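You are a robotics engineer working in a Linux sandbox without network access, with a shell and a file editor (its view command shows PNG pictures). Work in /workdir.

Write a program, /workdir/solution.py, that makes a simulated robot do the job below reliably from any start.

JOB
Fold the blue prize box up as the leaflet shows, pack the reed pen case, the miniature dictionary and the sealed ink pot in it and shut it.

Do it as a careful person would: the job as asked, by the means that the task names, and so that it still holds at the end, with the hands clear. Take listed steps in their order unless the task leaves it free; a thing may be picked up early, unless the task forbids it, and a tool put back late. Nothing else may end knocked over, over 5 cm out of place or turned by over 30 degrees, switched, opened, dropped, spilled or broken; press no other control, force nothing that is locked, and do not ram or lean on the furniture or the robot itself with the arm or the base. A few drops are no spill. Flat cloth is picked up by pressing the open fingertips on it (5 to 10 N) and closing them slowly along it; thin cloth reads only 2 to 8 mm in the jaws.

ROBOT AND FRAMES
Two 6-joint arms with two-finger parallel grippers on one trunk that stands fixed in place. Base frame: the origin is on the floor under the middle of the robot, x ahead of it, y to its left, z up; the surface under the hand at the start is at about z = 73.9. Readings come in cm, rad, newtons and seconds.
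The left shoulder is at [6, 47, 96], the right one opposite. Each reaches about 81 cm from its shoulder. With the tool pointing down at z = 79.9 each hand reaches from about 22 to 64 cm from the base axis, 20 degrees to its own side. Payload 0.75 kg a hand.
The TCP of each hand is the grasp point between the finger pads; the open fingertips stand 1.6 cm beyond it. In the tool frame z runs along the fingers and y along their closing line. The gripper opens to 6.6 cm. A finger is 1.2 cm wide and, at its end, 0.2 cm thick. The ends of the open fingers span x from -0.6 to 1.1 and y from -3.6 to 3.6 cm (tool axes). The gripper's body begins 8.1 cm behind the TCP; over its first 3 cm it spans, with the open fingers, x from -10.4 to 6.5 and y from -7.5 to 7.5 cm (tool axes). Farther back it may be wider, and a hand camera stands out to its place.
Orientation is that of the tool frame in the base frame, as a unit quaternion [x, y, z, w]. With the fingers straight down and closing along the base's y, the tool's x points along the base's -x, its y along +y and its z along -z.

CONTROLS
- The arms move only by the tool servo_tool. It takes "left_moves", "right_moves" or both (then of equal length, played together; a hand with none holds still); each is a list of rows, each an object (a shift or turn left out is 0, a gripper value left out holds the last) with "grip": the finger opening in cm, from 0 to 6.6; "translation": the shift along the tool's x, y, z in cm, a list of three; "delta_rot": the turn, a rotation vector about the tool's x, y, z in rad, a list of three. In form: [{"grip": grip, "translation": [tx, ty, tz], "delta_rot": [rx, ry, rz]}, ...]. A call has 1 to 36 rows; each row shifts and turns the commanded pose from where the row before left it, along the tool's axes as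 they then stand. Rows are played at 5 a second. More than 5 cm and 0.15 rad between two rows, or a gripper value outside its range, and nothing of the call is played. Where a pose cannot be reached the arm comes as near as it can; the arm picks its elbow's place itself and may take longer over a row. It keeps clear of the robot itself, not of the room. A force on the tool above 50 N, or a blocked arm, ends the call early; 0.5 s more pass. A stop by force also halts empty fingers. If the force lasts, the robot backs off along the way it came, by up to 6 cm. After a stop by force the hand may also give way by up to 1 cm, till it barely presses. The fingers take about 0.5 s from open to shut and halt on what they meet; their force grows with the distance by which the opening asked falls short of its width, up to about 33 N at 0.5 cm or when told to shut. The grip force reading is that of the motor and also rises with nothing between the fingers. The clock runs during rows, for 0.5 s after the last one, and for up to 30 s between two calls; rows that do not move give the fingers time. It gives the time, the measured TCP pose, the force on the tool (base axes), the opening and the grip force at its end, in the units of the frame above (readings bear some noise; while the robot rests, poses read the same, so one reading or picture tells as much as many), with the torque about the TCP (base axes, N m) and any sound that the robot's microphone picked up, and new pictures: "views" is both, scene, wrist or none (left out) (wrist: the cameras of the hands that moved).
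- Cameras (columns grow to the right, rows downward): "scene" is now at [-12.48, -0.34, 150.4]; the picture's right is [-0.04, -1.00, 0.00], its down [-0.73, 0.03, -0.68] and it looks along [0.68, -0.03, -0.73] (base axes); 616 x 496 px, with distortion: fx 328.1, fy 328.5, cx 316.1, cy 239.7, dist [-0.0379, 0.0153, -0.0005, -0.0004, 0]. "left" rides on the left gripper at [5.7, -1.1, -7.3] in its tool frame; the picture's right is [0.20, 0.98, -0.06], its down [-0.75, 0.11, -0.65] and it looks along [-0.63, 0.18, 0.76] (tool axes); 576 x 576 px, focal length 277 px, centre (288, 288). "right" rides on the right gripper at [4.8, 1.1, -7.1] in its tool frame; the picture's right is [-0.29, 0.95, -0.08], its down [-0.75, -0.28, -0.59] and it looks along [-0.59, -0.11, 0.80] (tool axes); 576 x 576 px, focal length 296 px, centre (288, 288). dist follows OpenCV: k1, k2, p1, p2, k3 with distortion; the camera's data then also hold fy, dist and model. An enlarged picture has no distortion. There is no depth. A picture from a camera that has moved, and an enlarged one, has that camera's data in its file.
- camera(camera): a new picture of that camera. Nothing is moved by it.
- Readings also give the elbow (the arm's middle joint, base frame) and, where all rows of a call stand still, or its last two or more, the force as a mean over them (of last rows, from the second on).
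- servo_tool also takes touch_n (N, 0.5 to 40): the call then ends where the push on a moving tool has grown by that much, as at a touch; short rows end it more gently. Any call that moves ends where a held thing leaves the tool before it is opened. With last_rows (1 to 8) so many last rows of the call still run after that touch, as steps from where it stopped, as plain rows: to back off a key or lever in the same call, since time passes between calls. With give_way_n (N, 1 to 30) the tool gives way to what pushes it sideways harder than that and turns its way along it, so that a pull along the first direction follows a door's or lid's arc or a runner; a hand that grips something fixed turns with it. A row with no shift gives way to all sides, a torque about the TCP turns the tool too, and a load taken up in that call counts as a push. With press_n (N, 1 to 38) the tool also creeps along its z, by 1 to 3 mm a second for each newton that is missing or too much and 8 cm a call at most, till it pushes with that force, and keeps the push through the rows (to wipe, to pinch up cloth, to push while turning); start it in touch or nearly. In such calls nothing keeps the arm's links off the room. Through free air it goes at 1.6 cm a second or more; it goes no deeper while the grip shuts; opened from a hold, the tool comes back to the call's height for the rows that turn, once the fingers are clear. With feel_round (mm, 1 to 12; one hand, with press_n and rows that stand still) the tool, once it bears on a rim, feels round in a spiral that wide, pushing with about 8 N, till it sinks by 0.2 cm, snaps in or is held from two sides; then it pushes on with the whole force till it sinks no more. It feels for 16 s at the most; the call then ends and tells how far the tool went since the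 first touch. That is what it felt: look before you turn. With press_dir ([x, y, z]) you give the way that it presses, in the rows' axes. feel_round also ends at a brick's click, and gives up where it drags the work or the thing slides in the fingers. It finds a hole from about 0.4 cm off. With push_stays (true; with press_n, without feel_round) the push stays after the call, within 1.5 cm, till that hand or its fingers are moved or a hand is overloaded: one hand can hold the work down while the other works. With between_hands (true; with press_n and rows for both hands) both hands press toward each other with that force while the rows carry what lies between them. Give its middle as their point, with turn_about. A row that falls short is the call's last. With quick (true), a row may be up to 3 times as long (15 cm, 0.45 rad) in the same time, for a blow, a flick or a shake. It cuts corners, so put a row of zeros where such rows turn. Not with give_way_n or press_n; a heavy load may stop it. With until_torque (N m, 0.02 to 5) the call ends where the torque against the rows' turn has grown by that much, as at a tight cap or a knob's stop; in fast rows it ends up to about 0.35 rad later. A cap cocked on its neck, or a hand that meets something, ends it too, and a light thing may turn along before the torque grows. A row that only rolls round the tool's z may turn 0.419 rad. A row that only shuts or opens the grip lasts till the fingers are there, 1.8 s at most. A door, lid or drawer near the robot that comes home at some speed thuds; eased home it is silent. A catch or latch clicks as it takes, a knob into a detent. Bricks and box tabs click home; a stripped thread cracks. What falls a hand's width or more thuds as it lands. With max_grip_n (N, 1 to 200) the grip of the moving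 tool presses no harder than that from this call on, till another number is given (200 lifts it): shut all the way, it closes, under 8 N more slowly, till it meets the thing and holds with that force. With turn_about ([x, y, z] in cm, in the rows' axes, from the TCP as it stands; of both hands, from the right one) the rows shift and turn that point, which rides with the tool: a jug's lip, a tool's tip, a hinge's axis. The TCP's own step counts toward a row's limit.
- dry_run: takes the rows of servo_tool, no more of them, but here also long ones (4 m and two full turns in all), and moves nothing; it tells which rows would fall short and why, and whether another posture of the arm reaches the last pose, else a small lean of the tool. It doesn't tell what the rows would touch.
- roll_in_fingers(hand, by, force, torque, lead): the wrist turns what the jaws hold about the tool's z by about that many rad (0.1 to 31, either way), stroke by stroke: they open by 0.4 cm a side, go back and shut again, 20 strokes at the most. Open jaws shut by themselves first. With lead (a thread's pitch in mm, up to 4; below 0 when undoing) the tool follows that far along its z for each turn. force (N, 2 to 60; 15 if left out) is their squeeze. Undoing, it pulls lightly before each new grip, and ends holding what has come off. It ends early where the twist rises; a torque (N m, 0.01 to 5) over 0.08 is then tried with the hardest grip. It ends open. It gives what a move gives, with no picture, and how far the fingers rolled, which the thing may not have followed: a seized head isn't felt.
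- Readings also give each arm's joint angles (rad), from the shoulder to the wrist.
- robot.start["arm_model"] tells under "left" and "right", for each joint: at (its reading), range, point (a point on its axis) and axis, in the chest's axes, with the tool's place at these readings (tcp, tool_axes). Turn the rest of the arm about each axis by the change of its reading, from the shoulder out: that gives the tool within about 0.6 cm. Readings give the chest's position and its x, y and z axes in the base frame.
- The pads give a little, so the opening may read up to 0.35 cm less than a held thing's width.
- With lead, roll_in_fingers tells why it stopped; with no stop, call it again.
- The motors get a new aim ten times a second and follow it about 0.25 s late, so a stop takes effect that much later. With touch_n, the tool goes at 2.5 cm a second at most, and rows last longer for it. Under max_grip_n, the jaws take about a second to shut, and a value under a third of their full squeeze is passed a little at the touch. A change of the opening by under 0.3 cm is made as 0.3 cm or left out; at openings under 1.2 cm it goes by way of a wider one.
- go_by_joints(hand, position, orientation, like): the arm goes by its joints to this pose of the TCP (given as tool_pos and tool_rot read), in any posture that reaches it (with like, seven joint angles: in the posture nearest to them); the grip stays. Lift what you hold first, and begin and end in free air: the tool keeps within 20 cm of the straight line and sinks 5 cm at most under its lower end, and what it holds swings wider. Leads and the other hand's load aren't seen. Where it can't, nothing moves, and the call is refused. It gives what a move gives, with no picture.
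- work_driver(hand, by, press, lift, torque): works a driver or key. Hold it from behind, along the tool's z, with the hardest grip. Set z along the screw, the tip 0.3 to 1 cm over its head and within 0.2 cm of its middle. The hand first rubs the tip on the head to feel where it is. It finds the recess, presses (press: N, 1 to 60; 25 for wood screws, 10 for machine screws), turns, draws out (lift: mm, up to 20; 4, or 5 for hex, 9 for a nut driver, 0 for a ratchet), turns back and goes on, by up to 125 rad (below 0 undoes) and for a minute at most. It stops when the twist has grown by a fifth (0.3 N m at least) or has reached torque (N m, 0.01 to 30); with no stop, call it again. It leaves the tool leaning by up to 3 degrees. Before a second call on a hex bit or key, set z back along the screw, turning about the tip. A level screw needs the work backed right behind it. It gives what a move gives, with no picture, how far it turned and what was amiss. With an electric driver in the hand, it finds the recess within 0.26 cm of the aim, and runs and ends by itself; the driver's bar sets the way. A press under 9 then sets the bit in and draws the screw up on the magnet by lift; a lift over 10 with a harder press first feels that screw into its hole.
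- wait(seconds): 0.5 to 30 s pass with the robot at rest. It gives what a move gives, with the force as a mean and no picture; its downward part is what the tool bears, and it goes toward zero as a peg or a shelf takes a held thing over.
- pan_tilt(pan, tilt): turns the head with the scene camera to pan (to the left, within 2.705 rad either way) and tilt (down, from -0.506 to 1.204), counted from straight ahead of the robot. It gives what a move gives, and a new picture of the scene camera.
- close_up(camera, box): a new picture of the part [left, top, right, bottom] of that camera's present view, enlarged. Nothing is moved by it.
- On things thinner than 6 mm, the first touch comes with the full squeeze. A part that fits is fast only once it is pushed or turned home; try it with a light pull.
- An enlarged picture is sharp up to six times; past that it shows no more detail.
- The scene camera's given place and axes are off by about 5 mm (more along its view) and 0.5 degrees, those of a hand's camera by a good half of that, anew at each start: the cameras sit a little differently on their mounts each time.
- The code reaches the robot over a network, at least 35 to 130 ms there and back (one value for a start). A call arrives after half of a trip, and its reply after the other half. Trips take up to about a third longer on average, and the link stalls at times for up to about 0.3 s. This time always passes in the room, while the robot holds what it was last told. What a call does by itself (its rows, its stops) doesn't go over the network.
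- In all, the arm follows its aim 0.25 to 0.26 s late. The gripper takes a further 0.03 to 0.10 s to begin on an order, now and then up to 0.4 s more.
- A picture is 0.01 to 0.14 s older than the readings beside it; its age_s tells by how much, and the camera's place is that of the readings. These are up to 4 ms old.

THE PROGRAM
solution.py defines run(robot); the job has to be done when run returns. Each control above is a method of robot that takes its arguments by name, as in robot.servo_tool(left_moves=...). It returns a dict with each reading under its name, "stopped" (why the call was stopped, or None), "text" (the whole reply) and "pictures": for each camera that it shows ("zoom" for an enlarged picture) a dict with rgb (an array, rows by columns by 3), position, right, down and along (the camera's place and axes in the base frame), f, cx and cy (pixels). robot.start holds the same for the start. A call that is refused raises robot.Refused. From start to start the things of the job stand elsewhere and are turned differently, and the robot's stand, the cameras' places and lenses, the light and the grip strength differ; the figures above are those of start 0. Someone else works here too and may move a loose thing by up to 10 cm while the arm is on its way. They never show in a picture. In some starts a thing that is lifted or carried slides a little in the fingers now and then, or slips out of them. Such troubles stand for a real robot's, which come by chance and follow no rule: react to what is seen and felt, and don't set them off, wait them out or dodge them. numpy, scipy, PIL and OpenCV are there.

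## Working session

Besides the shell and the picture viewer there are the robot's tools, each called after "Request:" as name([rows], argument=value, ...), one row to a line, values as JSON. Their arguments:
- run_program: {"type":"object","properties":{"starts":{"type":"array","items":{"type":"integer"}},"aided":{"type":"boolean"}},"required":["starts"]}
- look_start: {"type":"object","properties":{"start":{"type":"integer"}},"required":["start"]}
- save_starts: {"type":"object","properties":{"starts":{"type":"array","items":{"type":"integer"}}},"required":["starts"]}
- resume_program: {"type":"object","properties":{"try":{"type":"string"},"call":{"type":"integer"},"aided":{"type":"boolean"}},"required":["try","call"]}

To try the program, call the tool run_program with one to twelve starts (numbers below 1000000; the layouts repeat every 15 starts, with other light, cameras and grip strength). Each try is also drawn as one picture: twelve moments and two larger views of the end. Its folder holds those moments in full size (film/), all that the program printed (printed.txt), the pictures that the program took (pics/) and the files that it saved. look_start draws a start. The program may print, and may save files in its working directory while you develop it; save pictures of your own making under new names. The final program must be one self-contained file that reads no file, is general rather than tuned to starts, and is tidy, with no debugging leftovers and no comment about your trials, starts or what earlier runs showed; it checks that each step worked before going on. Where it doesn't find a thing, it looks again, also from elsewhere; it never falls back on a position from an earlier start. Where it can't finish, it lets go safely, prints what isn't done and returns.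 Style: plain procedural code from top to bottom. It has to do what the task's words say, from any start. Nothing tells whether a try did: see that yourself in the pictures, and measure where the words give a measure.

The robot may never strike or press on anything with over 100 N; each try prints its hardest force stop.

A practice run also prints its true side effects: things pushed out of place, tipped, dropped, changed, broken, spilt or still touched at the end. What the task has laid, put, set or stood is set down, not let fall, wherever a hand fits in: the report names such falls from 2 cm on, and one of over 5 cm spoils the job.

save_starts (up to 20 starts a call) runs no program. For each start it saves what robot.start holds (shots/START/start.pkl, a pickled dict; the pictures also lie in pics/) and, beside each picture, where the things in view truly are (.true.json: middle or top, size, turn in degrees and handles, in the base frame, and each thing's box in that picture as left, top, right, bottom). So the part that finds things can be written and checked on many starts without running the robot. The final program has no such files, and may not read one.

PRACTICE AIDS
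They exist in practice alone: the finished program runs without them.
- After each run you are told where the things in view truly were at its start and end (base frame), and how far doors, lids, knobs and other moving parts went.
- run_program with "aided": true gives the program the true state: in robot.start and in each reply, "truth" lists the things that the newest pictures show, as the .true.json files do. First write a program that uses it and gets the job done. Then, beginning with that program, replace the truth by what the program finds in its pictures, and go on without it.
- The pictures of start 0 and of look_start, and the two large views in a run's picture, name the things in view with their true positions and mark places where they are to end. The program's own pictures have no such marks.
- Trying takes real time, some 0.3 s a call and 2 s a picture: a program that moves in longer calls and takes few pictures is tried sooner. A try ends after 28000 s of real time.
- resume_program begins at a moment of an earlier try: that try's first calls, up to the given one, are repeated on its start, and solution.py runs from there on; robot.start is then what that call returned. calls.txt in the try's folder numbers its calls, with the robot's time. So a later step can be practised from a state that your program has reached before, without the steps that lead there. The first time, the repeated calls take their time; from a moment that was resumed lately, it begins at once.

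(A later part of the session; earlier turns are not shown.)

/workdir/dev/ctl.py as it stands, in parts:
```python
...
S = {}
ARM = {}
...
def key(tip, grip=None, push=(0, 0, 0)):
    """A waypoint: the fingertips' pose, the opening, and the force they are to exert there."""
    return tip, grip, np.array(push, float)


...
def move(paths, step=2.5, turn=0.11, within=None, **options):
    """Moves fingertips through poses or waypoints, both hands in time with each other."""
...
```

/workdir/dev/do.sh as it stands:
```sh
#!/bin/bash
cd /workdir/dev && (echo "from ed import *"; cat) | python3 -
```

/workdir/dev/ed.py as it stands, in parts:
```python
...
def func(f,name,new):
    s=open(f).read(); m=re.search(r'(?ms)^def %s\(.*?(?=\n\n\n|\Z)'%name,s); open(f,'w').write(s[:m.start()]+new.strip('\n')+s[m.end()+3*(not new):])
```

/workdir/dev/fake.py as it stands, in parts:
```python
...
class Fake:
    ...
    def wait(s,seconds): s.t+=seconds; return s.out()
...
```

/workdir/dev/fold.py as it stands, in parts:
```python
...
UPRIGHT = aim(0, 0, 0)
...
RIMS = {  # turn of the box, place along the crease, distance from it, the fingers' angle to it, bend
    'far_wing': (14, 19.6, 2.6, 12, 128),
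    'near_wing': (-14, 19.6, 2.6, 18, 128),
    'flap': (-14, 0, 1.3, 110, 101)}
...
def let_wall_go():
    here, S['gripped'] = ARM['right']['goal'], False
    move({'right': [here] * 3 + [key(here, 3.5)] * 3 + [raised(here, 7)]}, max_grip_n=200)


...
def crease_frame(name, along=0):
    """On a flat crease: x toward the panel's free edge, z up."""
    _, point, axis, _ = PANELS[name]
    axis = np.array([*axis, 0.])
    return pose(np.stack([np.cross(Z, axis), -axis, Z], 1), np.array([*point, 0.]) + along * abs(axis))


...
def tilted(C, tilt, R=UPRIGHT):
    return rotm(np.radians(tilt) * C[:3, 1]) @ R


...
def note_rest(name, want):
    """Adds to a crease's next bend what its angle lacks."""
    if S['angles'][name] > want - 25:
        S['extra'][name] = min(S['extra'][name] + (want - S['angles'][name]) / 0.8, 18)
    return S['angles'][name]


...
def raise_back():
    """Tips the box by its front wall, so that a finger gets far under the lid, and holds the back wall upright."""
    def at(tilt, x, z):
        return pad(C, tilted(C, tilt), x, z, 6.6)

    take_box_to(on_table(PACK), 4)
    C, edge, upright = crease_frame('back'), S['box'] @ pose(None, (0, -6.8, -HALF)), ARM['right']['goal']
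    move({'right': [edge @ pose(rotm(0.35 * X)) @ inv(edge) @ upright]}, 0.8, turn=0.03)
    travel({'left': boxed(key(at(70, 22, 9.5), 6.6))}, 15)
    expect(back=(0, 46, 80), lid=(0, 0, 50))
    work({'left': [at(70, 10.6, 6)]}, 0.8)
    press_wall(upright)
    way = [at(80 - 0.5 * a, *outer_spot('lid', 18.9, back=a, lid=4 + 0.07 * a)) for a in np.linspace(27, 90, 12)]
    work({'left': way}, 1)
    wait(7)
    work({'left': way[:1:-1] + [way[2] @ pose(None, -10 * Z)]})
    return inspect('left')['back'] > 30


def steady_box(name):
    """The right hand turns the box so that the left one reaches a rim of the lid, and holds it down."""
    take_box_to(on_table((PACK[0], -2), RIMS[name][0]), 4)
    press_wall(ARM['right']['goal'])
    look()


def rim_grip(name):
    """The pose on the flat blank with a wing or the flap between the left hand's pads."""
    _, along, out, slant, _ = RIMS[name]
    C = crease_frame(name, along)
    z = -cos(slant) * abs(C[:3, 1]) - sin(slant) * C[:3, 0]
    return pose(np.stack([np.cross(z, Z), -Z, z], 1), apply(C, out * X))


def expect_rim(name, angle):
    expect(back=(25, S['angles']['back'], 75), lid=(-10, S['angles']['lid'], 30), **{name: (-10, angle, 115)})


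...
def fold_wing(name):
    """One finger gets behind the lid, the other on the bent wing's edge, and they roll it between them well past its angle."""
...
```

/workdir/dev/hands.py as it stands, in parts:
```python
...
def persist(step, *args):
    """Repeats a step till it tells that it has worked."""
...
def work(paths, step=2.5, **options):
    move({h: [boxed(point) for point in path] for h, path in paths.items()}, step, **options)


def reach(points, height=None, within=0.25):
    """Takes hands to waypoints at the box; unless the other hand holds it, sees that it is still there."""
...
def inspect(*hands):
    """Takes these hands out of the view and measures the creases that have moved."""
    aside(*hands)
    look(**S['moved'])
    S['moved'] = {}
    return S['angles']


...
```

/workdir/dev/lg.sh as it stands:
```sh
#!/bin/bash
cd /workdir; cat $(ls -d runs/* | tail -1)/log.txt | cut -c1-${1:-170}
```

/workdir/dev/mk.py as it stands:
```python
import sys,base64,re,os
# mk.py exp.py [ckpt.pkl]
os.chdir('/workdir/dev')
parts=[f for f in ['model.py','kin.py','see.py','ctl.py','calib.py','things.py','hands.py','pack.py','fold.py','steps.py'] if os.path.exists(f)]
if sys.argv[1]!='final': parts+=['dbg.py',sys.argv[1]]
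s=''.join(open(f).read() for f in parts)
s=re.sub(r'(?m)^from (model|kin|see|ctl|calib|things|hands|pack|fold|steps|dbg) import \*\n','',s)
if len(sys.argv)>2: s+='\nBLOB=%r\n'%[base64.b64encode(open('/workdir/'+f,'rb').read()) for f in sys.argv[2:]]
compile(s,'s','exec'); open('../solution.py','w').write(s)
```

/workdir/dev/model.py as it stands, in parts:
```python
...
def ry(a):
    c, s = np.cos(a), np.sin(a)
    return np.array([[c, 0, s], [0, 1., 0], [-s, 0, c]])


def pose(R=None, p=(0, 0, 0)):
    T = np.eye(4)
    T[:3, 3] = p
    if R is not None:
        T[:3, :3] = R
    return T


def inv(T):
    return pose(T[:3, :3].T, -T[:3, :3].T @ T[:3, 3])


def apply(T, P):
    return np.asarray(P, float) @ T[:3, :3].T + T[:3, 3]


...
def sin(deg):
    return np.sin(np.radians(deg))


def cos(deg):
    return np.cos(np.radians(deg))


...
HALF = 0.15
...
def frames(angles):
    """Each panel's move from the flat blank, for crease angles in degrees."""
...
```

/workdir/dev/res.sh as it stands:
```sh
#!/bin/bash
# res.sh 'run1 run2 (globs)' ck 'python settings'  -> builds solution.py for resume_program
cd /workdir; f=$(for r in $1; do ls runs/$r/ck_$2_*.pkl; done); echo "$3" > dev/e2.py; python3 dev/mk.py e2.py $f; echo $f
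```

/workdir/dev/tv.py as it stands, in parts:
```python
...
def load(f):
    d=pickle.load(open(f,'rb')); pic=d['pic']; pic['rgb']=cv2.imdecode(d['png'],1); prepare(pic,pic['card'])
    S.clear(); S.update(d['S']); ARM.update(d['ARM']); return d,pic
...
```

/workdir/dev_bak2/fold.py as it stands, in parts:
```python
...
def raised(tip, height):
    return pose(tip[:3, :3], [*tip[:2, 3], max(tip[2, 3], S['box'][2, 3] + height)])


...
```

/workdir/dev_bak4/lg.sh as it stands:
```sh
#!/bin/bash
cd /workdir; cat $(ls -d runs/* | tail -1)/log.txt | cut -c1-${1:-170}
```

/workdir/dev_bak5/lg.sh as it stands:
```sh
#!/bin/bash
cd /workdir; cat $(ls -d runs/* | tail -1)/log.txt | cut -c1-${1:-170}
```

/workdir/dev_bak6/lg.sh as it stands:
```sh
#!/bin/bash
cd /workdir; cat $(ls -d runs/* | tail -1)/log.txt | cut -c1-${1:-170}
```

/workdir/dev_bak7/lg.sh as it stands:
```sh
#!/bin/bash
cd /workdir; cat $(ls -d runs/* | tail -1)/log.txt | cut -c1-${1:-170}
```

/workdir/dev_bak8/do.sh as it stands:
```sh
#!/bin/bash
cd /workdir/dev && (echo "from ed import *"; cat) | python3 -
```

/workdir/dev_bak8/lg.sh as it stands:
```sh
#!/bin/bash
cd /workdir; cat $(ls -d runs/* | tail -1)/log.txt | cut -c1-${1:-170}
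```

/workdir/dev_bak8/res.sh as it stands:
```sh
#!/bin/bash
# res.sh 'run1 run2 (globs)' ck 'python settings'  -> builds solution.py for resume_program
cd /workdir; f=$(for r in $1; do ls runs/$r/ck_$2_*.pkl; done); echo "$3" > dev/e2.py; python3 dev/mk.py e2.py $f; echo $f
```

View /tmp/t.png

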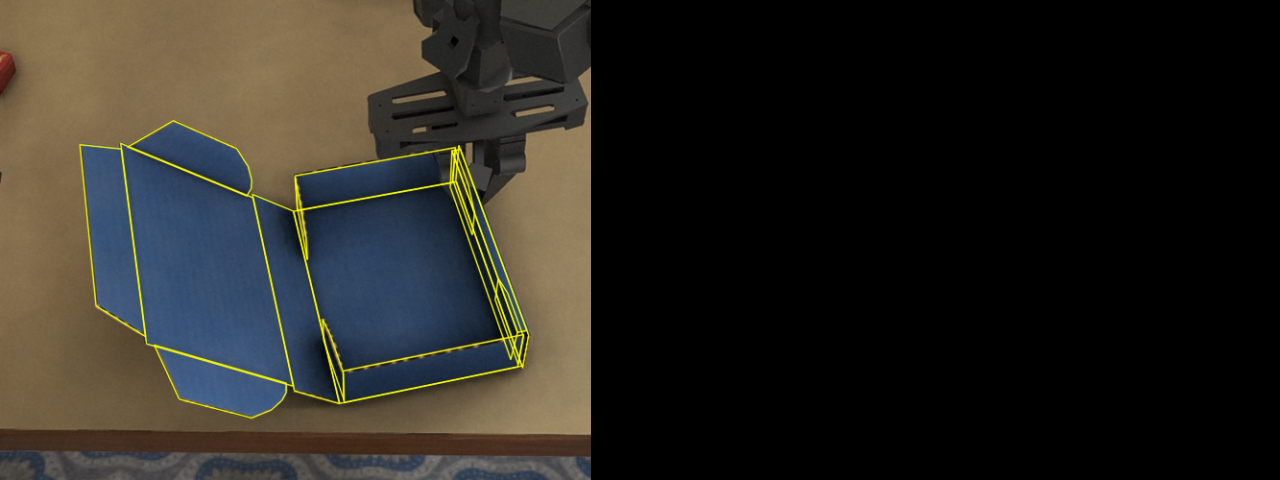

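```bash
cd /workdir && dev/do.sh <<'E'
func('fold.py','fold_wing','''def fold_wing(name):
    """One finger gets behind the lid, the other on the bent wing's outer face, and they pinch it well past its angle."""
    def at(angle, lift=8, out=0, down=0):
        x, z = 2.7 * cos(angle - 3), 2.7 * sin(angle - 3) + HALF
        roll = np.clip(np.degrees(np.arctan2(x + 2.6, z)), 0, 40)
        width = z / cos(roll)
        middle = apply(C, [x + out, 0, z - HALF - down] + ry(np.radians(roll)) @ [0.55, 0, -width / 2])
        return key(frames(dict(S['angles'], back=S['angles']['back'] + lift))['lid'] @ pose(tilted(C, roll, R), middle), width)

    persist(bend_rim, name)
    steady_box(name)
    C, R, first = crease_frame(name, RIMS[name][1]), rim_grip(name)[:3, :3], min(S['angles'][name], 80) - 10
    way = [at(first, 0, 4, 1.5), at(first, 0, 0, 1.2), *map(at, np.linspace(first, 159 + S['extra'][name] / 2, 30))]
    reach({'left': way[0]})
    expect_rim(name, 92)
    work({'left': way[1:3]}, 0.8, within=0.15)
    work({'left': way[3:]}, max_grip_n=20)
    wait(7)
    work({'left': way[:4:-1] + [at(first, 0, 1, 1.2), way[0]]}, 0.8, max_grip_n=200)
    inspect('left')
    return note_rest(name, 92) > 85
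''')
func('fold.py','let_wall_go','''def let_wall_go():
    """The grip works the inner wall up a little, so the fingertips press its ridge home again."""
    def ridge(z, grip, force=0):
        return key(pose(UPRIGHT, (u, -6.15, z)), grip, -force * Z)

    here, S['gripped'] = ARM['right']['goal'], False
    u = (inv(S['box']) @ here)[0, 3]
    move({'right': [here] * 3 + [key(here, 3.5)] * 3}, max_grip_n=200)
    work({'right': [ridge(5.6, 3.5)] * 2 + [ridge(5.6, 0)] * 3}, 1, within=0.12)
    work({'right': [ridge(4.9, 0), *(ridge(4.6, 0, force) for force in (7, 14, 21, 27, 27, 27, 27, 12, 0)), ridge(7, 0)]}, 0.6)
''')
E
python3 dev/mk.py e0.py && python3 dev/fake.py 6 && grep -v click /tmp/fake/log.txt | grep -B1 CHECK
dev/res.sh "109_start88 109_start83" 20 "D.update(rec=True,held=True,maxfail=3,steps=5)"
```

```text
The box is folded, packed and shut.
time 720.3999999999997 calls 214
== 11 fold_wall near #35 t92 real 0
   CHECK 40 {'hands': -0.2}
--
== 19 raise_back  #105 t335 real 1
   CHECK 114 {'hands': -0.5}
runs/109_start88/ck_20_321.pkl runs/109_start83/ck_20_351.pkl
```

```bash
cd /workdir && dev/do.sh <<'E'
sub('fold.py',"C, edge, upright = crease_frame('back'),","C, edge, upright = crease_frame('back', -1.5),")
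E
dev/res.sh "109_start88 109_start83" 20 "D.update(rec=True,held=True,maxfail=3,steps=5)"
```

```text
runs/109_start88/ck_20_321.pkl runs/109_start83/ck_20_351.pkl
```

Request:
resume_program(try="109_start88", call=321, aided=true)

```text
start 88: the program ran to its end; ended at 851 s after 83 calls; force stops 0; side effects: none; picture: runs/110_start88/film.png
truly, at the start (base frame, cm): blue prize box middle [37.5, -15.6, 75.0], turned -1.0 degrees; reed pen case middle [50.6, 20.1, 76.0], turned -26.0 degrees; blue prize box inside top [37.5, -15.4, 75.2], turned -1.0 degrees; miniature dictionary middle [44.6, -38.6, 76.2], turned -111.0 degrees; sealed ink pot middle [32.4, -35.3, 76.7], turned -62.0 degrees; blue prize box lid middle [37.8, 1.6, 75.0], turned to -0.0 degrees (shut 90.0, open 0.0); blue prize box left lid wing middle [28.0, 2.0, 75.0], turned to 0.0 degrees (shut 90.0, open 0.0); blue prize box lid flap middle [37.9, 9.4, 75.0], turned to 0.0 degrees (shut 90.0, open 0.0); blue prize box back wall middle [37.7, -6.7, 75.0], turned to -0.0 degrees (shut 90.0, open 0.0); blue prize box left back ear middle [26.9, -6.6, 75.0], turned to 0.0 degrees (shut 90.0, open 0.0); blue prize box right lid wing middle [47.6, 1.7, 75.0], turned to 0.0 degrees (shut 90.0, open 0.0); blue prize box right back ear middle [48.5, -7.0, 75.0], turned to 0.0 degrees (shut 90.0, open 0.0); blue prize box left side middle [26.7, -15.4, 75.0], turned to 0.0 degrees (shut 90.0, open 0.0); blue prize box right side middle [48.3, -15.7, 75.0], turned to 0.0 degrees (shut 90.0, open 0.0); blue prize box front wall middle [37.4, -24.4, 75.0], turned to -0.0 degrees (shut 90.0, open 0.0); blue prize box left front ear middle [26.6, -24.4, 75.0], turned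 to -0.0 degrees (shut 90.0, open 0.0)
truly, at the end (base frame, cm): blue prize box middle [39.5, -5.2, 75.0], turned 1.0 degrees; reed pen case middle [51.0, 31.0, 76.0], turned 0.0 degrees; blue prize box inside top [39.5, -5.1, 75.2], turned 1.0 degrees; miniature dictionary middle [44.6, -38.6, 76.2], turned -111.0 degrees; sealed ink pot middle [41.7, -47.2, 76.7], turned -90.0 degrees; blue prize box lid flap middle [39.3, 13.5, 87.7], turned to 59.2 degrees (shut 90.0, open 0.0); blue prize box wall top middle [39.5, -11.6, 79.4], turned to 81.0 degrees (shut 90.0, open 0.0); blue prize box front wall middle [39.5, -11.9, 77.2], turned to 89.4 degrees (shut 90.0, open 0.0); blue prize box left front ear middle [33.6, -11.6, 77.2], turned to 89.5 degrees (shut 90.0, open 0.0); blue prize box inner wall middle [39.5, -11.2, 77.3], turned to 98.0 degrees (shut 90.0, open 0.0); blue prize box lid middle [39.4, 9.3, 82.0], turned to 0.3 degrees (shut 90.0, open 0.0); blue prize box right lid wing middle [47.6, 8.5, 83.3], turned to 88.6 degrees (shut 90.0, open 0.0); blue prize box right front ear middle [45.5, -11.5, 77.2], turned to 89.5 degrees (shut 90.0, open 0.0); blue prize box left lid wing middle [31.3, 8.3, 83.3], turned to 94.4 degrees (shut 90.0, open 0.0); blue prize box left side middle [30.8, -5.3, 77.2], turned to 88.8 degrees (shut 90.0, open 0.0); blue prize box right side middle [48.2, -5.1, 77.2], turned to 88.8 degrees (shut 90.0, open 0.0)
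truly, parts that move: blue prize box lid turns from 90 (shut) to 0 (open) degrees: -0 at the start, -0.2 to 9.1 on the way, 0.3 at the end; blue prize box left lid wing turns from 90 (shut) to 0 (open) degrees: 0 at the start, 0 to 158 on the way, 94.4 at the end; blue prize box lid flap turns from 90 (shut) to 0 (open) degrees: 0 at the start, -9.1 to 101.8 on the way, 59.2 at the end; blue prize box back wall turns from 90 (shut) to 0 (open) degrees: -0 at the start, -0.6 to 86.7 on the way, 41.3 at the end; blue prize box left back ear turns from 90 (shut) to 0 (open) degrees: 0 at the start, -9.3 to 147.1 on the way, 86.8 at the end; blue prize box right lid wing turns from 90 (shut) to 0 (open) degrees: 0 at the start, 0 to 148.9 on the way, 88.6 at the end; blue prize box right back ear turns from 90 (shut) to 0 (open) degrees: 0 at the start, -10.9 to 147.4 on the way, 87 at the end; blue prize box left side turns from 90 (shut) to 0 (open) degrees: 0 at the start, 0 to 138.6 on the way, 88.8 at the end
failed fold_wing near_wing 368
```

```bash
cd /workdir && dev/lg.sh
```

```text
== 21 fold_wing far_wing #321 t631 real 560
   look #324 d0.3 s0.90 (39.7 -1.8 13.5) back=41 far=89 far_be=87 far_fe=90 far_wing=126 front=90 inner=97 near=89 near_be=87 near_fe=90 top=83  
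   [332 652s] stopped in row 29 (left hand): the held thing left the tool; the commanded pose is now the measured one
   held #335 far_wing=149 [39.6, -2.0] 16.0 
   look #338 d0.3 s0.85 (39.6 -1.9 14.7) back=43  EST far_wing 88/149?
== 22 bend_rim near_wing #338 t672 real 614
   look #341 d0.2 s0.82 (39.5 -1.9 -14.3)   
   held #351 flap=-6 lid=6 near_wing=128 [39.6, -1.9] -14.0 
   look #354 d0.1 s0.84 (39.5 -1.9 -14.7) flap=-1 lid=0  EST back 45/43 lid -3/0 near_wing 75/128?
== 23 fold_wing near_wing #354 t711 real 665
   look #357 d0.2 s0.84 (39.3 -1.8 -13.8)   
   held #365 near_wing=140 [39.9, -1.8] -17.0 
   look #368 d0.7 s0.84 (39.7 -1.9 -16.5)   EST back 46/44 lid -3/1 near_wing 83/140?
   FAILED fold_wing near_wing
== 23 fold_wing near_wing #368 t753 real 721
   look #371 d0.5 s0.84 (39.2 -2.1 -12.5)   
   [376 774s] stopped in row 29 (left hand): the held thing left the tool; the commanded pose is now the measured one
   held #379 near_wing=158 [39.6, -2.0] -14.0 
   look #382 d0.2 s0.85 (39.3 -2.2 -12.8)   EST near_wing 95/158?
== 24 bend_rim flap #382 t796 real 779
   look #385 d0.1 s0.85 (39.4 -2.0 -14.1)   
   held #395 far_wing=89 flap=102 lid=3 near_wing=94 [39.6, -2.0] -15.0 
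   look #398 d0.1 s0.84 (39.4 -2.0 -14.3) back=42 flap=59 lid=1  
== 25 slide_box  #398 t835 real 831
   look #404 d0.3 s0.85 (39.3 -5.3 0.7) top=81  
```

```bash
cd /workdir && dev/do.sh <<'E'
func('fold.py','let_wall_go','''def let_wall_go():
    here, S['gripped'] = ARM['right']['goal'], False
    move({'right': [here] * 3 + [key(here, 3.5)] * 3 + [raised(here, 7)]}, max_grip_n=200)
''')
sub('fold.py',"""        x, z = 2.7 * cos(angle - 3), 2.7 * sin(angle - 3) + HALF
        roll = np.clip(np.degrees(np.arctan2(x + 2.6, z)), 0, 40)""","""        x, z = 2.9 * cos(angle - 3), 2.8 * sin(angle - 3) + HALF
        roll = np.clip(np.degrees(np.arctan2(x + 2.8, z)), 0, 50)""")
sub('fold.py',"159 + S['extra'][name] / 2, 30)","162 + S['extra'][name] / 2, 30)")
sub('fold.py',"work({'left': way[3:]}, max_grip_n=20)","work({'left': way[3:]}, max_grip_n=24)")
E
python3 dev/mk.py e0.py && python3 dev/fake.py 6 map | awk 'NR<4 || /[0-9].*\.[0-3]+\.*$/' | cut -c1-3,70-100 | head -16 && grep -v click /tmp/fake/log.txt | grep -B1 CHECK
dev/res.sh "109_start88 109_start83" 20 "D.update(rec=True,held=True,maxfail=3,steps=3,trace=lambda s:0)"
```

```text
The
tim
   5   20   25   30   35   40   
55 .............................
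43 22223........................
42 22223........................
38 22233........................
37 22233........................
36 22223........................
32 32223........................
31 33223........................
24 .............................
== 11 fold_wall near #35 t92 real 0
   CHECK 40 {'hands': -0.2}
runs/109_start88/ck_20_321.pkl runs/109_start83/ck_20_351.pkl
```

Request:
resume_program(try="109_start88", call=321, aided=true)

```text
start 88: the program ran to its end; ended at 751 s after 41 calls; force stops 0; side effects: prize front is still touched; prize inner is still touched; picture: runs/111_start88/film.png
truly, at the start (base frame, cm): blue prize box middle [37.5, -15.6, 75.0], turned -1.0 degrees; reed pen case middle [50.6, 20.1, 76.0], turned -26.0 degrees; blue prize box inside top [37.5, -15.4, 75.2], turned -1.0 degrees; miniature dictionary middle [44.6, -38.6, 76.2], turned -111.0 degrees; sealed ink pot middle [32.4, -35.3, 76.7], turned -62.0 degrees; blue prize box lid middle [37.8, 1.6, 75.0], turned to -0.0 degrees (shut 90.0, open 0.0); blue prize box left lid wing middle [28.0, 2.0, 75.0], turned to 0.0 degrees (shut 90.0, open 0.0); blue prize box lid flap middle [37.9, 9.4, 75.0], turned to 0.0 degrees (shut 90.0, open 0.0); blue prize box back wall middle [37.7, -6.7, 75.0], turned to -0.0 degrees (shut 90.0, open 0.0); blue prize box left back ear middle [26.9, -6.6, 75.0], turned to 0.0 degrees (shut 90.0, open 0.0); blue prize box right lid wing middle [47.6, 1.7, 75.0], turned to 0.0 degrees (shut 90.0, open 0.0); blue prize box right back ear middle [48.5, -7.0, 75.0], turned to 0.0 degrees (shut 90.0, open 0.0); blue prize box left side middle [26.7, -15.4, 75.0], turned to 0.0 degrees (shut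 90.0, open 0.0); blue prize box right side middle [48.3, -15.7, 75.0], turned to 0.0 degrees (shut 90.0, open 0.0); blue prize box front wall middle [37.4, -24.4, 75.0], turned to -0.0 degrees (shut 90.0, open 0.0); blue prize box left front ear middle [26.6, -24.4, 75.0], turned to -0.0 degrees (shut 90.0, open 0.0)
truly, at the end (base frame, cm): blue prize box middle [39.7, -1.9, 75.0], turned -15.0 degrees; reed pen case middle [51.0, 31.0, 76.0], turned 0.0 degrees; blue prize box inside top [39.8, -1.8, 75.2], turned -15.0 degrees; miniature dictionary middle [44.6, -38.6, 76.2], turned -111.0 degrees; sealed ink pot middle [41.7, -47.2, 76.7], turned -90.0 degrees; blue prize box wall top middle [38.1, -8.1, 79.4], turned to 83.0 degrees (shut 90.0, open 0.0); blue prize box inner wall middle [38.2, -7.8, 77.3], turned to 97.6 degrees (shut 90.0, open 0.0); blue prize box front wall middle [38.0, -8.4, 77.2], turned to 89.5 degrees (shut 90.0, open 0.0); blue prize box right side middle [48.1, -4.2, 77.2], turned to 88.9 degrees (shut 90.0, open 0.0); blue prize box lid flap middle [44.9, 17.2, 87.8], turned to -1.1 degrees (shut 90.0, open 0.0); blue prize box left front ear middle [32.3, -6.5, 77.2], turned to 89.5 degrees (shut 90.0, open 0.0); blue prize box right back ear middle [47.5, 2.7, 77.2], turned to 87.0 degrees (shut 90.0, open 0.0); blue prize box left side middle [31.3, 0.3, 77.2], turned to 88.9 degrees (shut 90.0, open 0.0); blue prize box back wall middle [41.9, 6.0, 76.5], turned to 43.5 degrees (shut 90.0, open 0.0); blue prize box lid middle [43.4, 11.8, 82.3], turned to 0.7 degrees (shut 90.0, open 0.0); blue prize box left lid wing middle [35.3, 13.0, 83.6], turned to 91.1 degrees (shut 90.0, open 0.0)
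truly, parts that move: blue prize box lid turns from 90 (shut) to 0 (open) degrees: -0 at the start, -0 to 6.5 on the way, 0.7 at the end; blue prize box left lid wing turns from 90 (shut) to 0 (open) degrees: 0 at the start, 0 to 152.8 on the way, 91.1 at the end; blue prize box lid flap turns from 90 (shut) to 0 (open) degrees: 0 at the start, -5.1 to 0 on the way, -1.1 at the end; blue prize box back wall turns from 90 (shut) to 0 (open) degrees: -0 at the start, -0 to 49.7 on the way, 43.5 at the end; blue prize box left back ear turns from 90 (shut) to 0 (open) degrees: 0 at the start, 0 to 86.9 on the way, 86.8 at the end; blue prize box right lid wing turns from 90 (shut) to 0 (open) degrees: 0 at the start, 0 to 153.5 on the way, 91.4 at the end; blue prize box right back ear turns from 90 (shut) to 0 (open) degrees: 0 at the start, 0 to 87 on the way, 87 at the end; blue prize box left side turns from 90 (shut) to 0 (open) degrees: 0 at the start, 0 to 88.9 on the way, 88.9 at the end
```

```bash
cd /workdir && dev/lg.sh
```

```text
== 21 fold_wing far_wing #321 t631 real 0
   look #324 d0.3 s0.90 (39.7 -1.8 13.5) back=41 far=89 far_be=87 far_fe=90 far_wing=126 front=90 inner=97 near=89 near_be=87 near_fe=90 top=83  
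   [330 650s] stopped in row 29 (left hand): the held thing left the tool; the commanded pose is now the measured one
   held #333 back=49 far_wing=153 [39.6, -2.0] 16.0 
   look #336 d0.4 s0.80 (39.6 -1.9 15.0) back=43  EST far_wing 91/153?
== 22 bend_rim near_wing #336 t670 real 53
   look #339 d0.3 s0.83 (39.6 -1.8 -14.5)   
   held #346 back=37 flap=-5 lid=6 near_wing=128 [39.8, -1.8] -15.0 
   look #349 d0.1 s0.84 (39.6 -1.8 -15.0) back=42 flap=-1 lid=0 near_wing=75  EST lid -3/0
== 23 fold_wing near_wing #349 t707 real 109
   look #352 d0.3 s0.84 (39.2 -1.9 -13.9)   
   [356 728s] stopped in row 29 (left hand): the held thing left the tool; the commanded pose is now the measured one
   held #359 back=50 near_wing=153 [39.8, -1.8] -16.0 
   look #362 d0.4 s0.84 (39.5 -1.9 -15.0) back=44 near_wing=91  EST back 46/44 lid -3/1
```

```bash
cd /workdir && grep -l -E "slipped|does not go down" runs/*/log.txt | head; grep -h -i -E "thud|fell|dropp" runs/0[6-9]*/log.txt runs/1*/log.txt | cut -c1-140 | sort | uniq -c | sort -rn | head -5; python3 - <<'E'
import pickle,glob,re
seen={}
for f in sorted(glob.glob('runs/*/ck_0[3-8]_*.pkl')):
    n=int(re.search(r'start(\d+)',f)[1])%15
    try: t=pickle.load(open(f,'rb'))[4]
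    except Exception: continue
    for k,v in t.items():
        if k in('leaflet',): seen[n]=(v['centre'],v['size'],v['yaw'],v.get('tilt'))
for n in sorted(seen): print(n,seen[n])
E
cat dev/see.py
```

```text
2 ([75.2, 10.8, 86.5], [42.0, 19.3, 26.5], -100.0, 0)
4 ([81.0, -15.4, 87.2], [42.0, 19.3, 26.5], -76.0, 0)
6 ([74.6, -0.7, 87.7], [42.0, 19.3, 26.5], -82.0, 0)
10 ([81.9, 1.4, 87.9], [42.0, 19.3, 26.5], -94.0, 0)
11 ([81.0, -7.4, 86.4], [42.0, 19.3, 26.5], -101.0, 0)
12 ([71.4, -18.8, 87.1], [42.0, 19.3, 26.5], -94.0, 0)
14 ([66.0, 35.9, 86.4], [42.0, 19.3, 26.5], -85.0, 0)
from kin import *
# ---------------------------------------------------------------- pictures

def cam_pose(pic):
    R = np.stack([pic['right'], pic['down'], pic['along']], 1)
    return pose(Rot.from_matrix(R).as_matrix(), pic['position'])


def project(pic, Q):
    depth = np.maximum(Q[..., 2], 0.1)
    x, y = Q[..., 0] / depth, Q[..., 1] / depth
    if pic.get('dist') is not None:
        k1, k2, p1, p2, k3 = pic['dist']
        r = x * x + y * y
        g = 1 + r * (k1 + r * (k2 + r * k3))
        x, y = x * g + 2 * p1 * x * y + p2 * (r + 2 * x * x), y * g + p1 * (r + 2 * y * y) + 2 * p2 * x * y
    return np.stack([pic['cx'] + pic['f'] * x - .5, pic['cy'] + pic.get('fy', pic['f']) * y - .5], -1)


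def rays(pic, uv):
    """Rays of a picture without distortion, scaled to depth 1."""
    return np.concatenate([(uv + .5 - [pic['cx'], pic['cy']]) / pic['f'], np.ones_like(uv[..., :1])], -1)


def on_level(pic, uv, z):
    ray = rays(pic, uv) @ pic['pose'][:3, :3].T
    return pic['pose'][:3, 3] + ray * (z - pic['pose'][2, 3]) / ray[..., 2:]


def sample(image, uv):
    return cv2.remap(image, uv[..., 0].astype('f4'), uv[..., 1].astype('f4'), cv2.INTER_LINEAR,
                     borderMode=cv2.BORDER_REPLICATE)


def in_view(pic, uv, margin=3):
    return (uv > margin).all(-1) & (uv < np.array(pic['rgb'].shape[1::-1]) - 1 - margin).all(-1)


def edge_normals(pic, Q, along):
    uv = project(pic, Q)
    t = unit(project(pic, Q + 0.01 * along) - uv)
    return uv, np.stack([t[:, 1], -t[:, 0]], 1)


def pixel_slopes(pic, Q, normal):
    uv = project(pic, Q)
    return np.stack([((project(pic, Q + 1e-3 * e) - uv) * normal).sum(1) * 1e3 for e in np.eye(3)], 1)


def placed(planes, T):
    n = planes[..., :3] @ T[:3, :3].T
    return np.concatenate([n, (planes[..., 3] - n @ T[:3, 3])[..., None]], -1)


def cast(solids, ray):
    """First hit of rays from the origin on convex solids: depth, solid (-1 for none), plane."""
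    solids = solids.astype('f4')
    slope = (solids[..., :3].reshape(-1, 3) @ ray.T.astype('f4')).reshape(*solids.shape[:2], -1) + 1e-9
    t = -solids[..., 3:] / slope
    enter = np.where(slope < 0, t, -1e9)
    near = enter.max(1)
    near[(near > np.where(slope > 0, t, 1e9).min(1)) | (near < 0)] = 1e9
    first, k = near.argmin(0), np.arange(len(ray))
    depth = near[first, k]
    return depth, np.where(depth < 1e8, first, -1), enter[first, :, k].argmax(1)


def blue_ratio(rgb):
    return (rgb[..., 2] - rgb[..., 0]) / (rgb[..., 2] + rgb[..., 0] + 12)


def prepare(pic, card=None):
    """Adds how much each pixel looks like the blue card; card is the card's blue ratio in this camera."""
    pic['soft'] = cv2.GaussianBlur(pic['rgb'].astype('f4'), (0, 0), 0.7)
    ratio = blue_ratio(pic['soft'])
    if card is None:
        bluish = ratio[ratio > 0.12]
        card = np.percentile(bluish, 70) if len(bluish) > 100 else 0.35
    pic['card'] = card
    pic['blue'] = np.clip((ratio / card - 0.3) / 0.45, 0, 1) * (pic['soft'][..., 2] > 0.9 * pic['soft'][..., 1])
    pic['linear'] = pic['soft'][..., 2] - 0.6 * pic['soft'][..., 0]
    return pic


def box_solids(T, angles):
    return np.array([placed(s, T @ f) for s, f in zip(SOLIDS, frames(angles).values())])


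def box_edges(pic, T, angles, hidden):
    """Edges that part blue from not blue, for a box at T in the camera's frame."""
    solids = np.array([*box_solids(T, angles), *hidden])
    G = np.array([T @ f for f in frames(angles).values()])[RIM_PANEL]
    Q = np.einsum('nij,nj->ni', G[:, :3, :3], RIM_POINT) + G[:, :3, 3]
    uv, normal = edge_normals(pic, Q, np.einsum('nij,nj->ni', G[:, :3, :3], RIM_ALONG))
    k = np.flatnonzero(in_view(pic, uv) & (Q[:, 2] > 2))
    k = k[cast(solids, Q[k] / Q[k, 2:])[0] > Q[k, 2] - 0.03]
    sides = []
    for s in (-1.2, 1.2):
        _, solid, plane = cast(solids, Q[k] / Q[k, 2:] + np.c_[s * normal[k] / pic['f'], np.zeros(len(k))])
        sides.append(np.where(solid >= len(NAMES), 9, (solid >= 0) & BLUE[solid % len(NAMES), plane]))
    sign = sides[0] - sides[1]
    return k[abs(sign) == 1], sign[abs(sign) == 1]


def peak(strength, offsets):
    """Sub-pixel place and height of the highest point of each row."""
    k, i = np.clip(strength.argmax(1), 3, strength.shape[1] - 4), np.arange(len(strength))
    near = np.stack([strength[i, k + j] for j in range(-3, 4)], 1)
    w = np.maximum(near - 0.3 * near.max(1, keepdims=True), 1e-9)
    return offsets[k] + (offsets[1] - offsets[0]) * (w @ np.arange(-3, 4)) / w.sum(1), near.max(1)


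def robust_step(J, e, scale, prior, pull):
    x = np.zeros(J.shape[1])
    for _ in range(8):
        w = 1 / (1 + ((e - J @ x) / scale) ** 2) / (3 * scale) ** 2
        info = (J.T * w) @ J
        x = np.linalg.solve(info + prior, (J.T * w) @ e + prior @ pull)
    return x, info


def fit_box(pic, T, angles, loose, hinges=(), hidden=(), reaches=(12, 8, 5, 3, 2)):
    """Fits the box's pose in the camera (loose: its six spreads) and some crease angles to the card's edges."""
    angles = dict(angles)
    prior = np.diag(1 / np.r_[loose, [0.3] * len(hinges)] ** 2)
    total = np.zeros(len(prior))
    for reach in reaches:
        k, sign = box_edges(pic, T, angles, hidden)
        if len(k) < 8:
            return dict(T=T, angles=angles, count=0, share=0, info=0 * prior)
        F = frames(angles)
        G = np.array(list(F.values()))[RIM_PANEL[k]]
        P = np.einsum('nij,nj->ni', G[:, :3, :3], RIM_POINT[k]) + G[:, :3, 3]
        uv, normal = edge_normals(pic, apply(T, P), np.einsum('nij,nj->ni', G[:, :3, :3], RIM_ALONG[k]) @ T[:3, :3].T)
        normal *= sign[:, None]
        s = np.arange(-reach - 2.5, reach + 2.6, 0.5)
        line = uv[:, None] + s[:, None] * normal[:, None]
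        blue, linear = sample(pic['blue'], line), sample(pic['linear'], line)
        s = s[2:-2]
        e, strength = peak((blue[:, :-4] - blue[:, 4:]) * (1 - 0.3 * (s / s[-1]) ** 2), s)
        e = peak((linear[:, :-4] - linear[:, 4:]) * (abs(s - e[:, None]) < 2.6), s)[0]
        ok = strength > 0.35
        g = pixel_slopes(pic, apply(T, P), normal) @ T[:3, :3]
        J = [g, np.cross(P, g)]
        for h in hinges:
            axis, point = F[h][:3, :2] @ PANELS[h][2], apply(F[h], [*PANELS[h][1], 0])
            J.append((CARRIED[h][RIM_PANEL[k]] * (np.cross(axis, P - point) * g).sum(1))[:, None])
        J = np.hstack(J)
        x, info = robust_step(J[ok], e[ok], reach / 5, prior, -total)
        total += x
        T = T @ nudge(x)
        for h, a in zip(hinges, x[6:]):
            angles[h] = angles.get(h, 0) + np.degrees(a)
    good = ok & (abs(e - J @ x) < max(1.2, 0.1 * pic['f'] / max(T[2, 3], 50)))
    return dict(T=T, angles=angles, count=good.sum(), share=good.mean(), info=info, k=k, good=good, e=e - J @ x, g=g, ok=ok)


def pixel_grid(pic, stride, around=None):
    """Pixels at a stride, all over the picture or round some points of the camera's frame."""
    low, high = np.zeros(2), np.array(pic['rgb'].shape[1::-1]) - 1
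    if around is not None:
        uv = np.clip(project(pic, around), low, high)
        low, high = uv.min(0), uv.max(0)
    return np.stack(np.meshgrid(*(np.arange(a, b + 1, stride) for a, b in zip(low, high))), -1)


def search_pose(pic, B, angles, hidden, turns):
    """The box slid and turned on the table to where its blue covers the picture's best, after the score of that."""
    view, uv = inv(pic['pose']), pixel_grid(pic, 4)
    ray = rays(pic, uv).reshape(-1, 3)
    blue = (sample(cv2.blur(pic['blue'], (3, 3)), uv) - 0.5) * (cast(np.array(hidden), ray)[1] < 0).reshape(uv.shape[:2])
    middle, best = project(pic, (view @ B)[:3, 3]), (-np.inf, B)
    for turn in turns:
        turned = B @ pose(rz(np.radians(turn)))
        _, solid, plane = cast(box_solids(view @ turned, angles), ray)
        shape = ((solid >= 0) & BLUE[solid, plane]).reshape(blue.shape)
        score = cv2.matchTemplate(np.pad(blue, 40).astype('f4'), shape.astype('f4'), cv2.TM_CCORR)
        _, top, _, shift = cv2.minMaxLoc(score)
        if top > best[0]:
            best = (top, pose(turned[:3, :3], on_level(pic, middle + 4 * (np.array(shift) - 40), B[2, 3])))
    return best


def search_angles(pic, T, angles, hidden, ranges):
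    """The angles within these ranges at which the box's blue covers the picture's well, each with what it gains."""
    moving, coarse = np.any([CARRIED[name] for name in ranges], 0), len(ranges)
    grid = [np.arange(low, high + 1, 3. * coarse - 1) for low, high in ranges.values()]
    tries = [{**angles, **dict(zip(ranges, values))} for values in product(*grid)] + [angles]
    names = [n for n, m in zip(NAMES, moving) if m]
    uv = pixel_grid(pic, 2.5 * coarse, np.concatenate([corners(T, a, names) for a in tries[::3] + tries[-2:]]))
    ray, blue = rays(pic, uv).reshape(-1, 3), sample(pic['blue'], uv).ravel() - 0.6
    behind, solid, plane = cast(box_solids(T, angles)[~moving], ray)
    rest = (solid >= 0) & BLUE[~moving][solid, plane]
    blue *= cast(np.array(hidden), ray)[1] < 0
    scores = []
    for a in tries:
        depth, solid, plane = cast(box_solids(T, a)[moving], ray)
        change = sum(abs(a[name] - angles[name]) for name in ranges)
        scores.append(coarse ** 2 * blue @ np.where(depth < behind, BLUE[moving][solid, plane], rest) - 0.05 * change)
    gains = np.reshape(scores[:-1], list(map(len, grid))) - scores[-1]
    return [(gains.flat[i], tries[i]) for i in np.flatnonzero(gains == maximum_filter(gains, 7))]


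def finger_rims(width):
    """Points and directions along the outline of both fingers as the hand's camera sees them, in the tool frame."""
    P, D = [], []
    y = width / 2 + 0.015
    for s in (-1, 1):
        for d in np.linspace(0.3, 3.8, 14):
            for start, way in (([-0.175, s * y, 1.78], [-0.353, s * 0.096, -1]), ([0.79, s * (y + 0.26), 1.78], [0.207, s * 0.422, -1])):
                P.append(np.array(start) + d * np.array(way))
                D.append(way)
        P += [[x, s * y, 1.78] for x in np.linspace(-0.02, 0.64, 8)]
        D += [X] * 8
    return np.array(P), np.array(D)


def fit_fingers(pics, M, width):
    """The tool's true pose in its camera (M as given), from the open fingers in some pictures."""
    P, D = finger_rims(width)
    pic = pics[0]
    uv, normal = edge_normals(pic, apply(M, P), D @ M[:3, :3].T)
    a = np.arange(-0.9, 0.91, 0.06)
    grid = np.stack(np.meshgrid(a, a, a[::2]), -1).reshape(-1, 1, 3)
    uv = project(pic, apply(M, P) + grid)
    score = sum(np.minimum(np.linalg.norm(sample(p['soft'], uv + 2 * normal) - sample(p['soft'], uv - 2 * normal), axis=-1), 50).sum(1)
                for p in pics[:3])
    total = np.r_[grid[score.argmax(), 0] @ M[:3, :3], 0, 0, 0]
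    prior = np.diag(1 / np.array([0.3] * 3 + [0.005] * 3) ** 2)
    for reach in (4, 2, 2):
        N = M @ nudge(total)
        uv, normal = edge_normals(pic, apply(N, P), D @ N[:3, :3].T)
        s = np.arange(-reach - 2.5, reach + 2.6, 0.5)
        lines = [sample(p['soft'], uv[:, None] + s[:, None] * normal[:, None]) for p in pics]
        e = peak(sum(np.linalg.norm(v[:, 4:] - v[:, :-4], axis=-1) for v in lines), s[2:-2])[0]
        g = pixel_slopes(pic, apply(N, P), normal) @ N[:3, :3]
        x, info = robust_step(np.c_[g, np.cross(P, g)], e, reach / 5, prior, -total)
        total += x
    return M @ nudge(total), info + prior


def hull(points):
    """Planes of a solid given as two rings of four corners."""
    p = np.array(points, float)
    planes = []
    for a, b, c in ((0, 1, 2), (4, 5, 6), (0, 1, 5), (1, 2, 6), (2, 3, 7), (3, 0, 4)):
        n = unit(np.cross(p[b] - p[a], p[c] - p[a]))
        n *= np.sign(n @ (p[a] - p.mean(0)))
        planes.append(np.r_[n, -(p @ n).max()])
    return np.array(planes + planes[-1:] * 4)


def ring(x0, x1, y0, y1, z):
    return [(x0, y0, z), (x1, y0, z), (x1, y1, z), (x0, y1, z)]


def finger_solids(width):
    y = width / 2
    return [hull(ring(-0.4, 1.0, s * (y - 0.2), s * (y + 0.45), 2) + ring(-2.9, 3.3, s * (y + 0.3), s * (y + 3.3), -5.5)) for s in (-1, 1)]
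```

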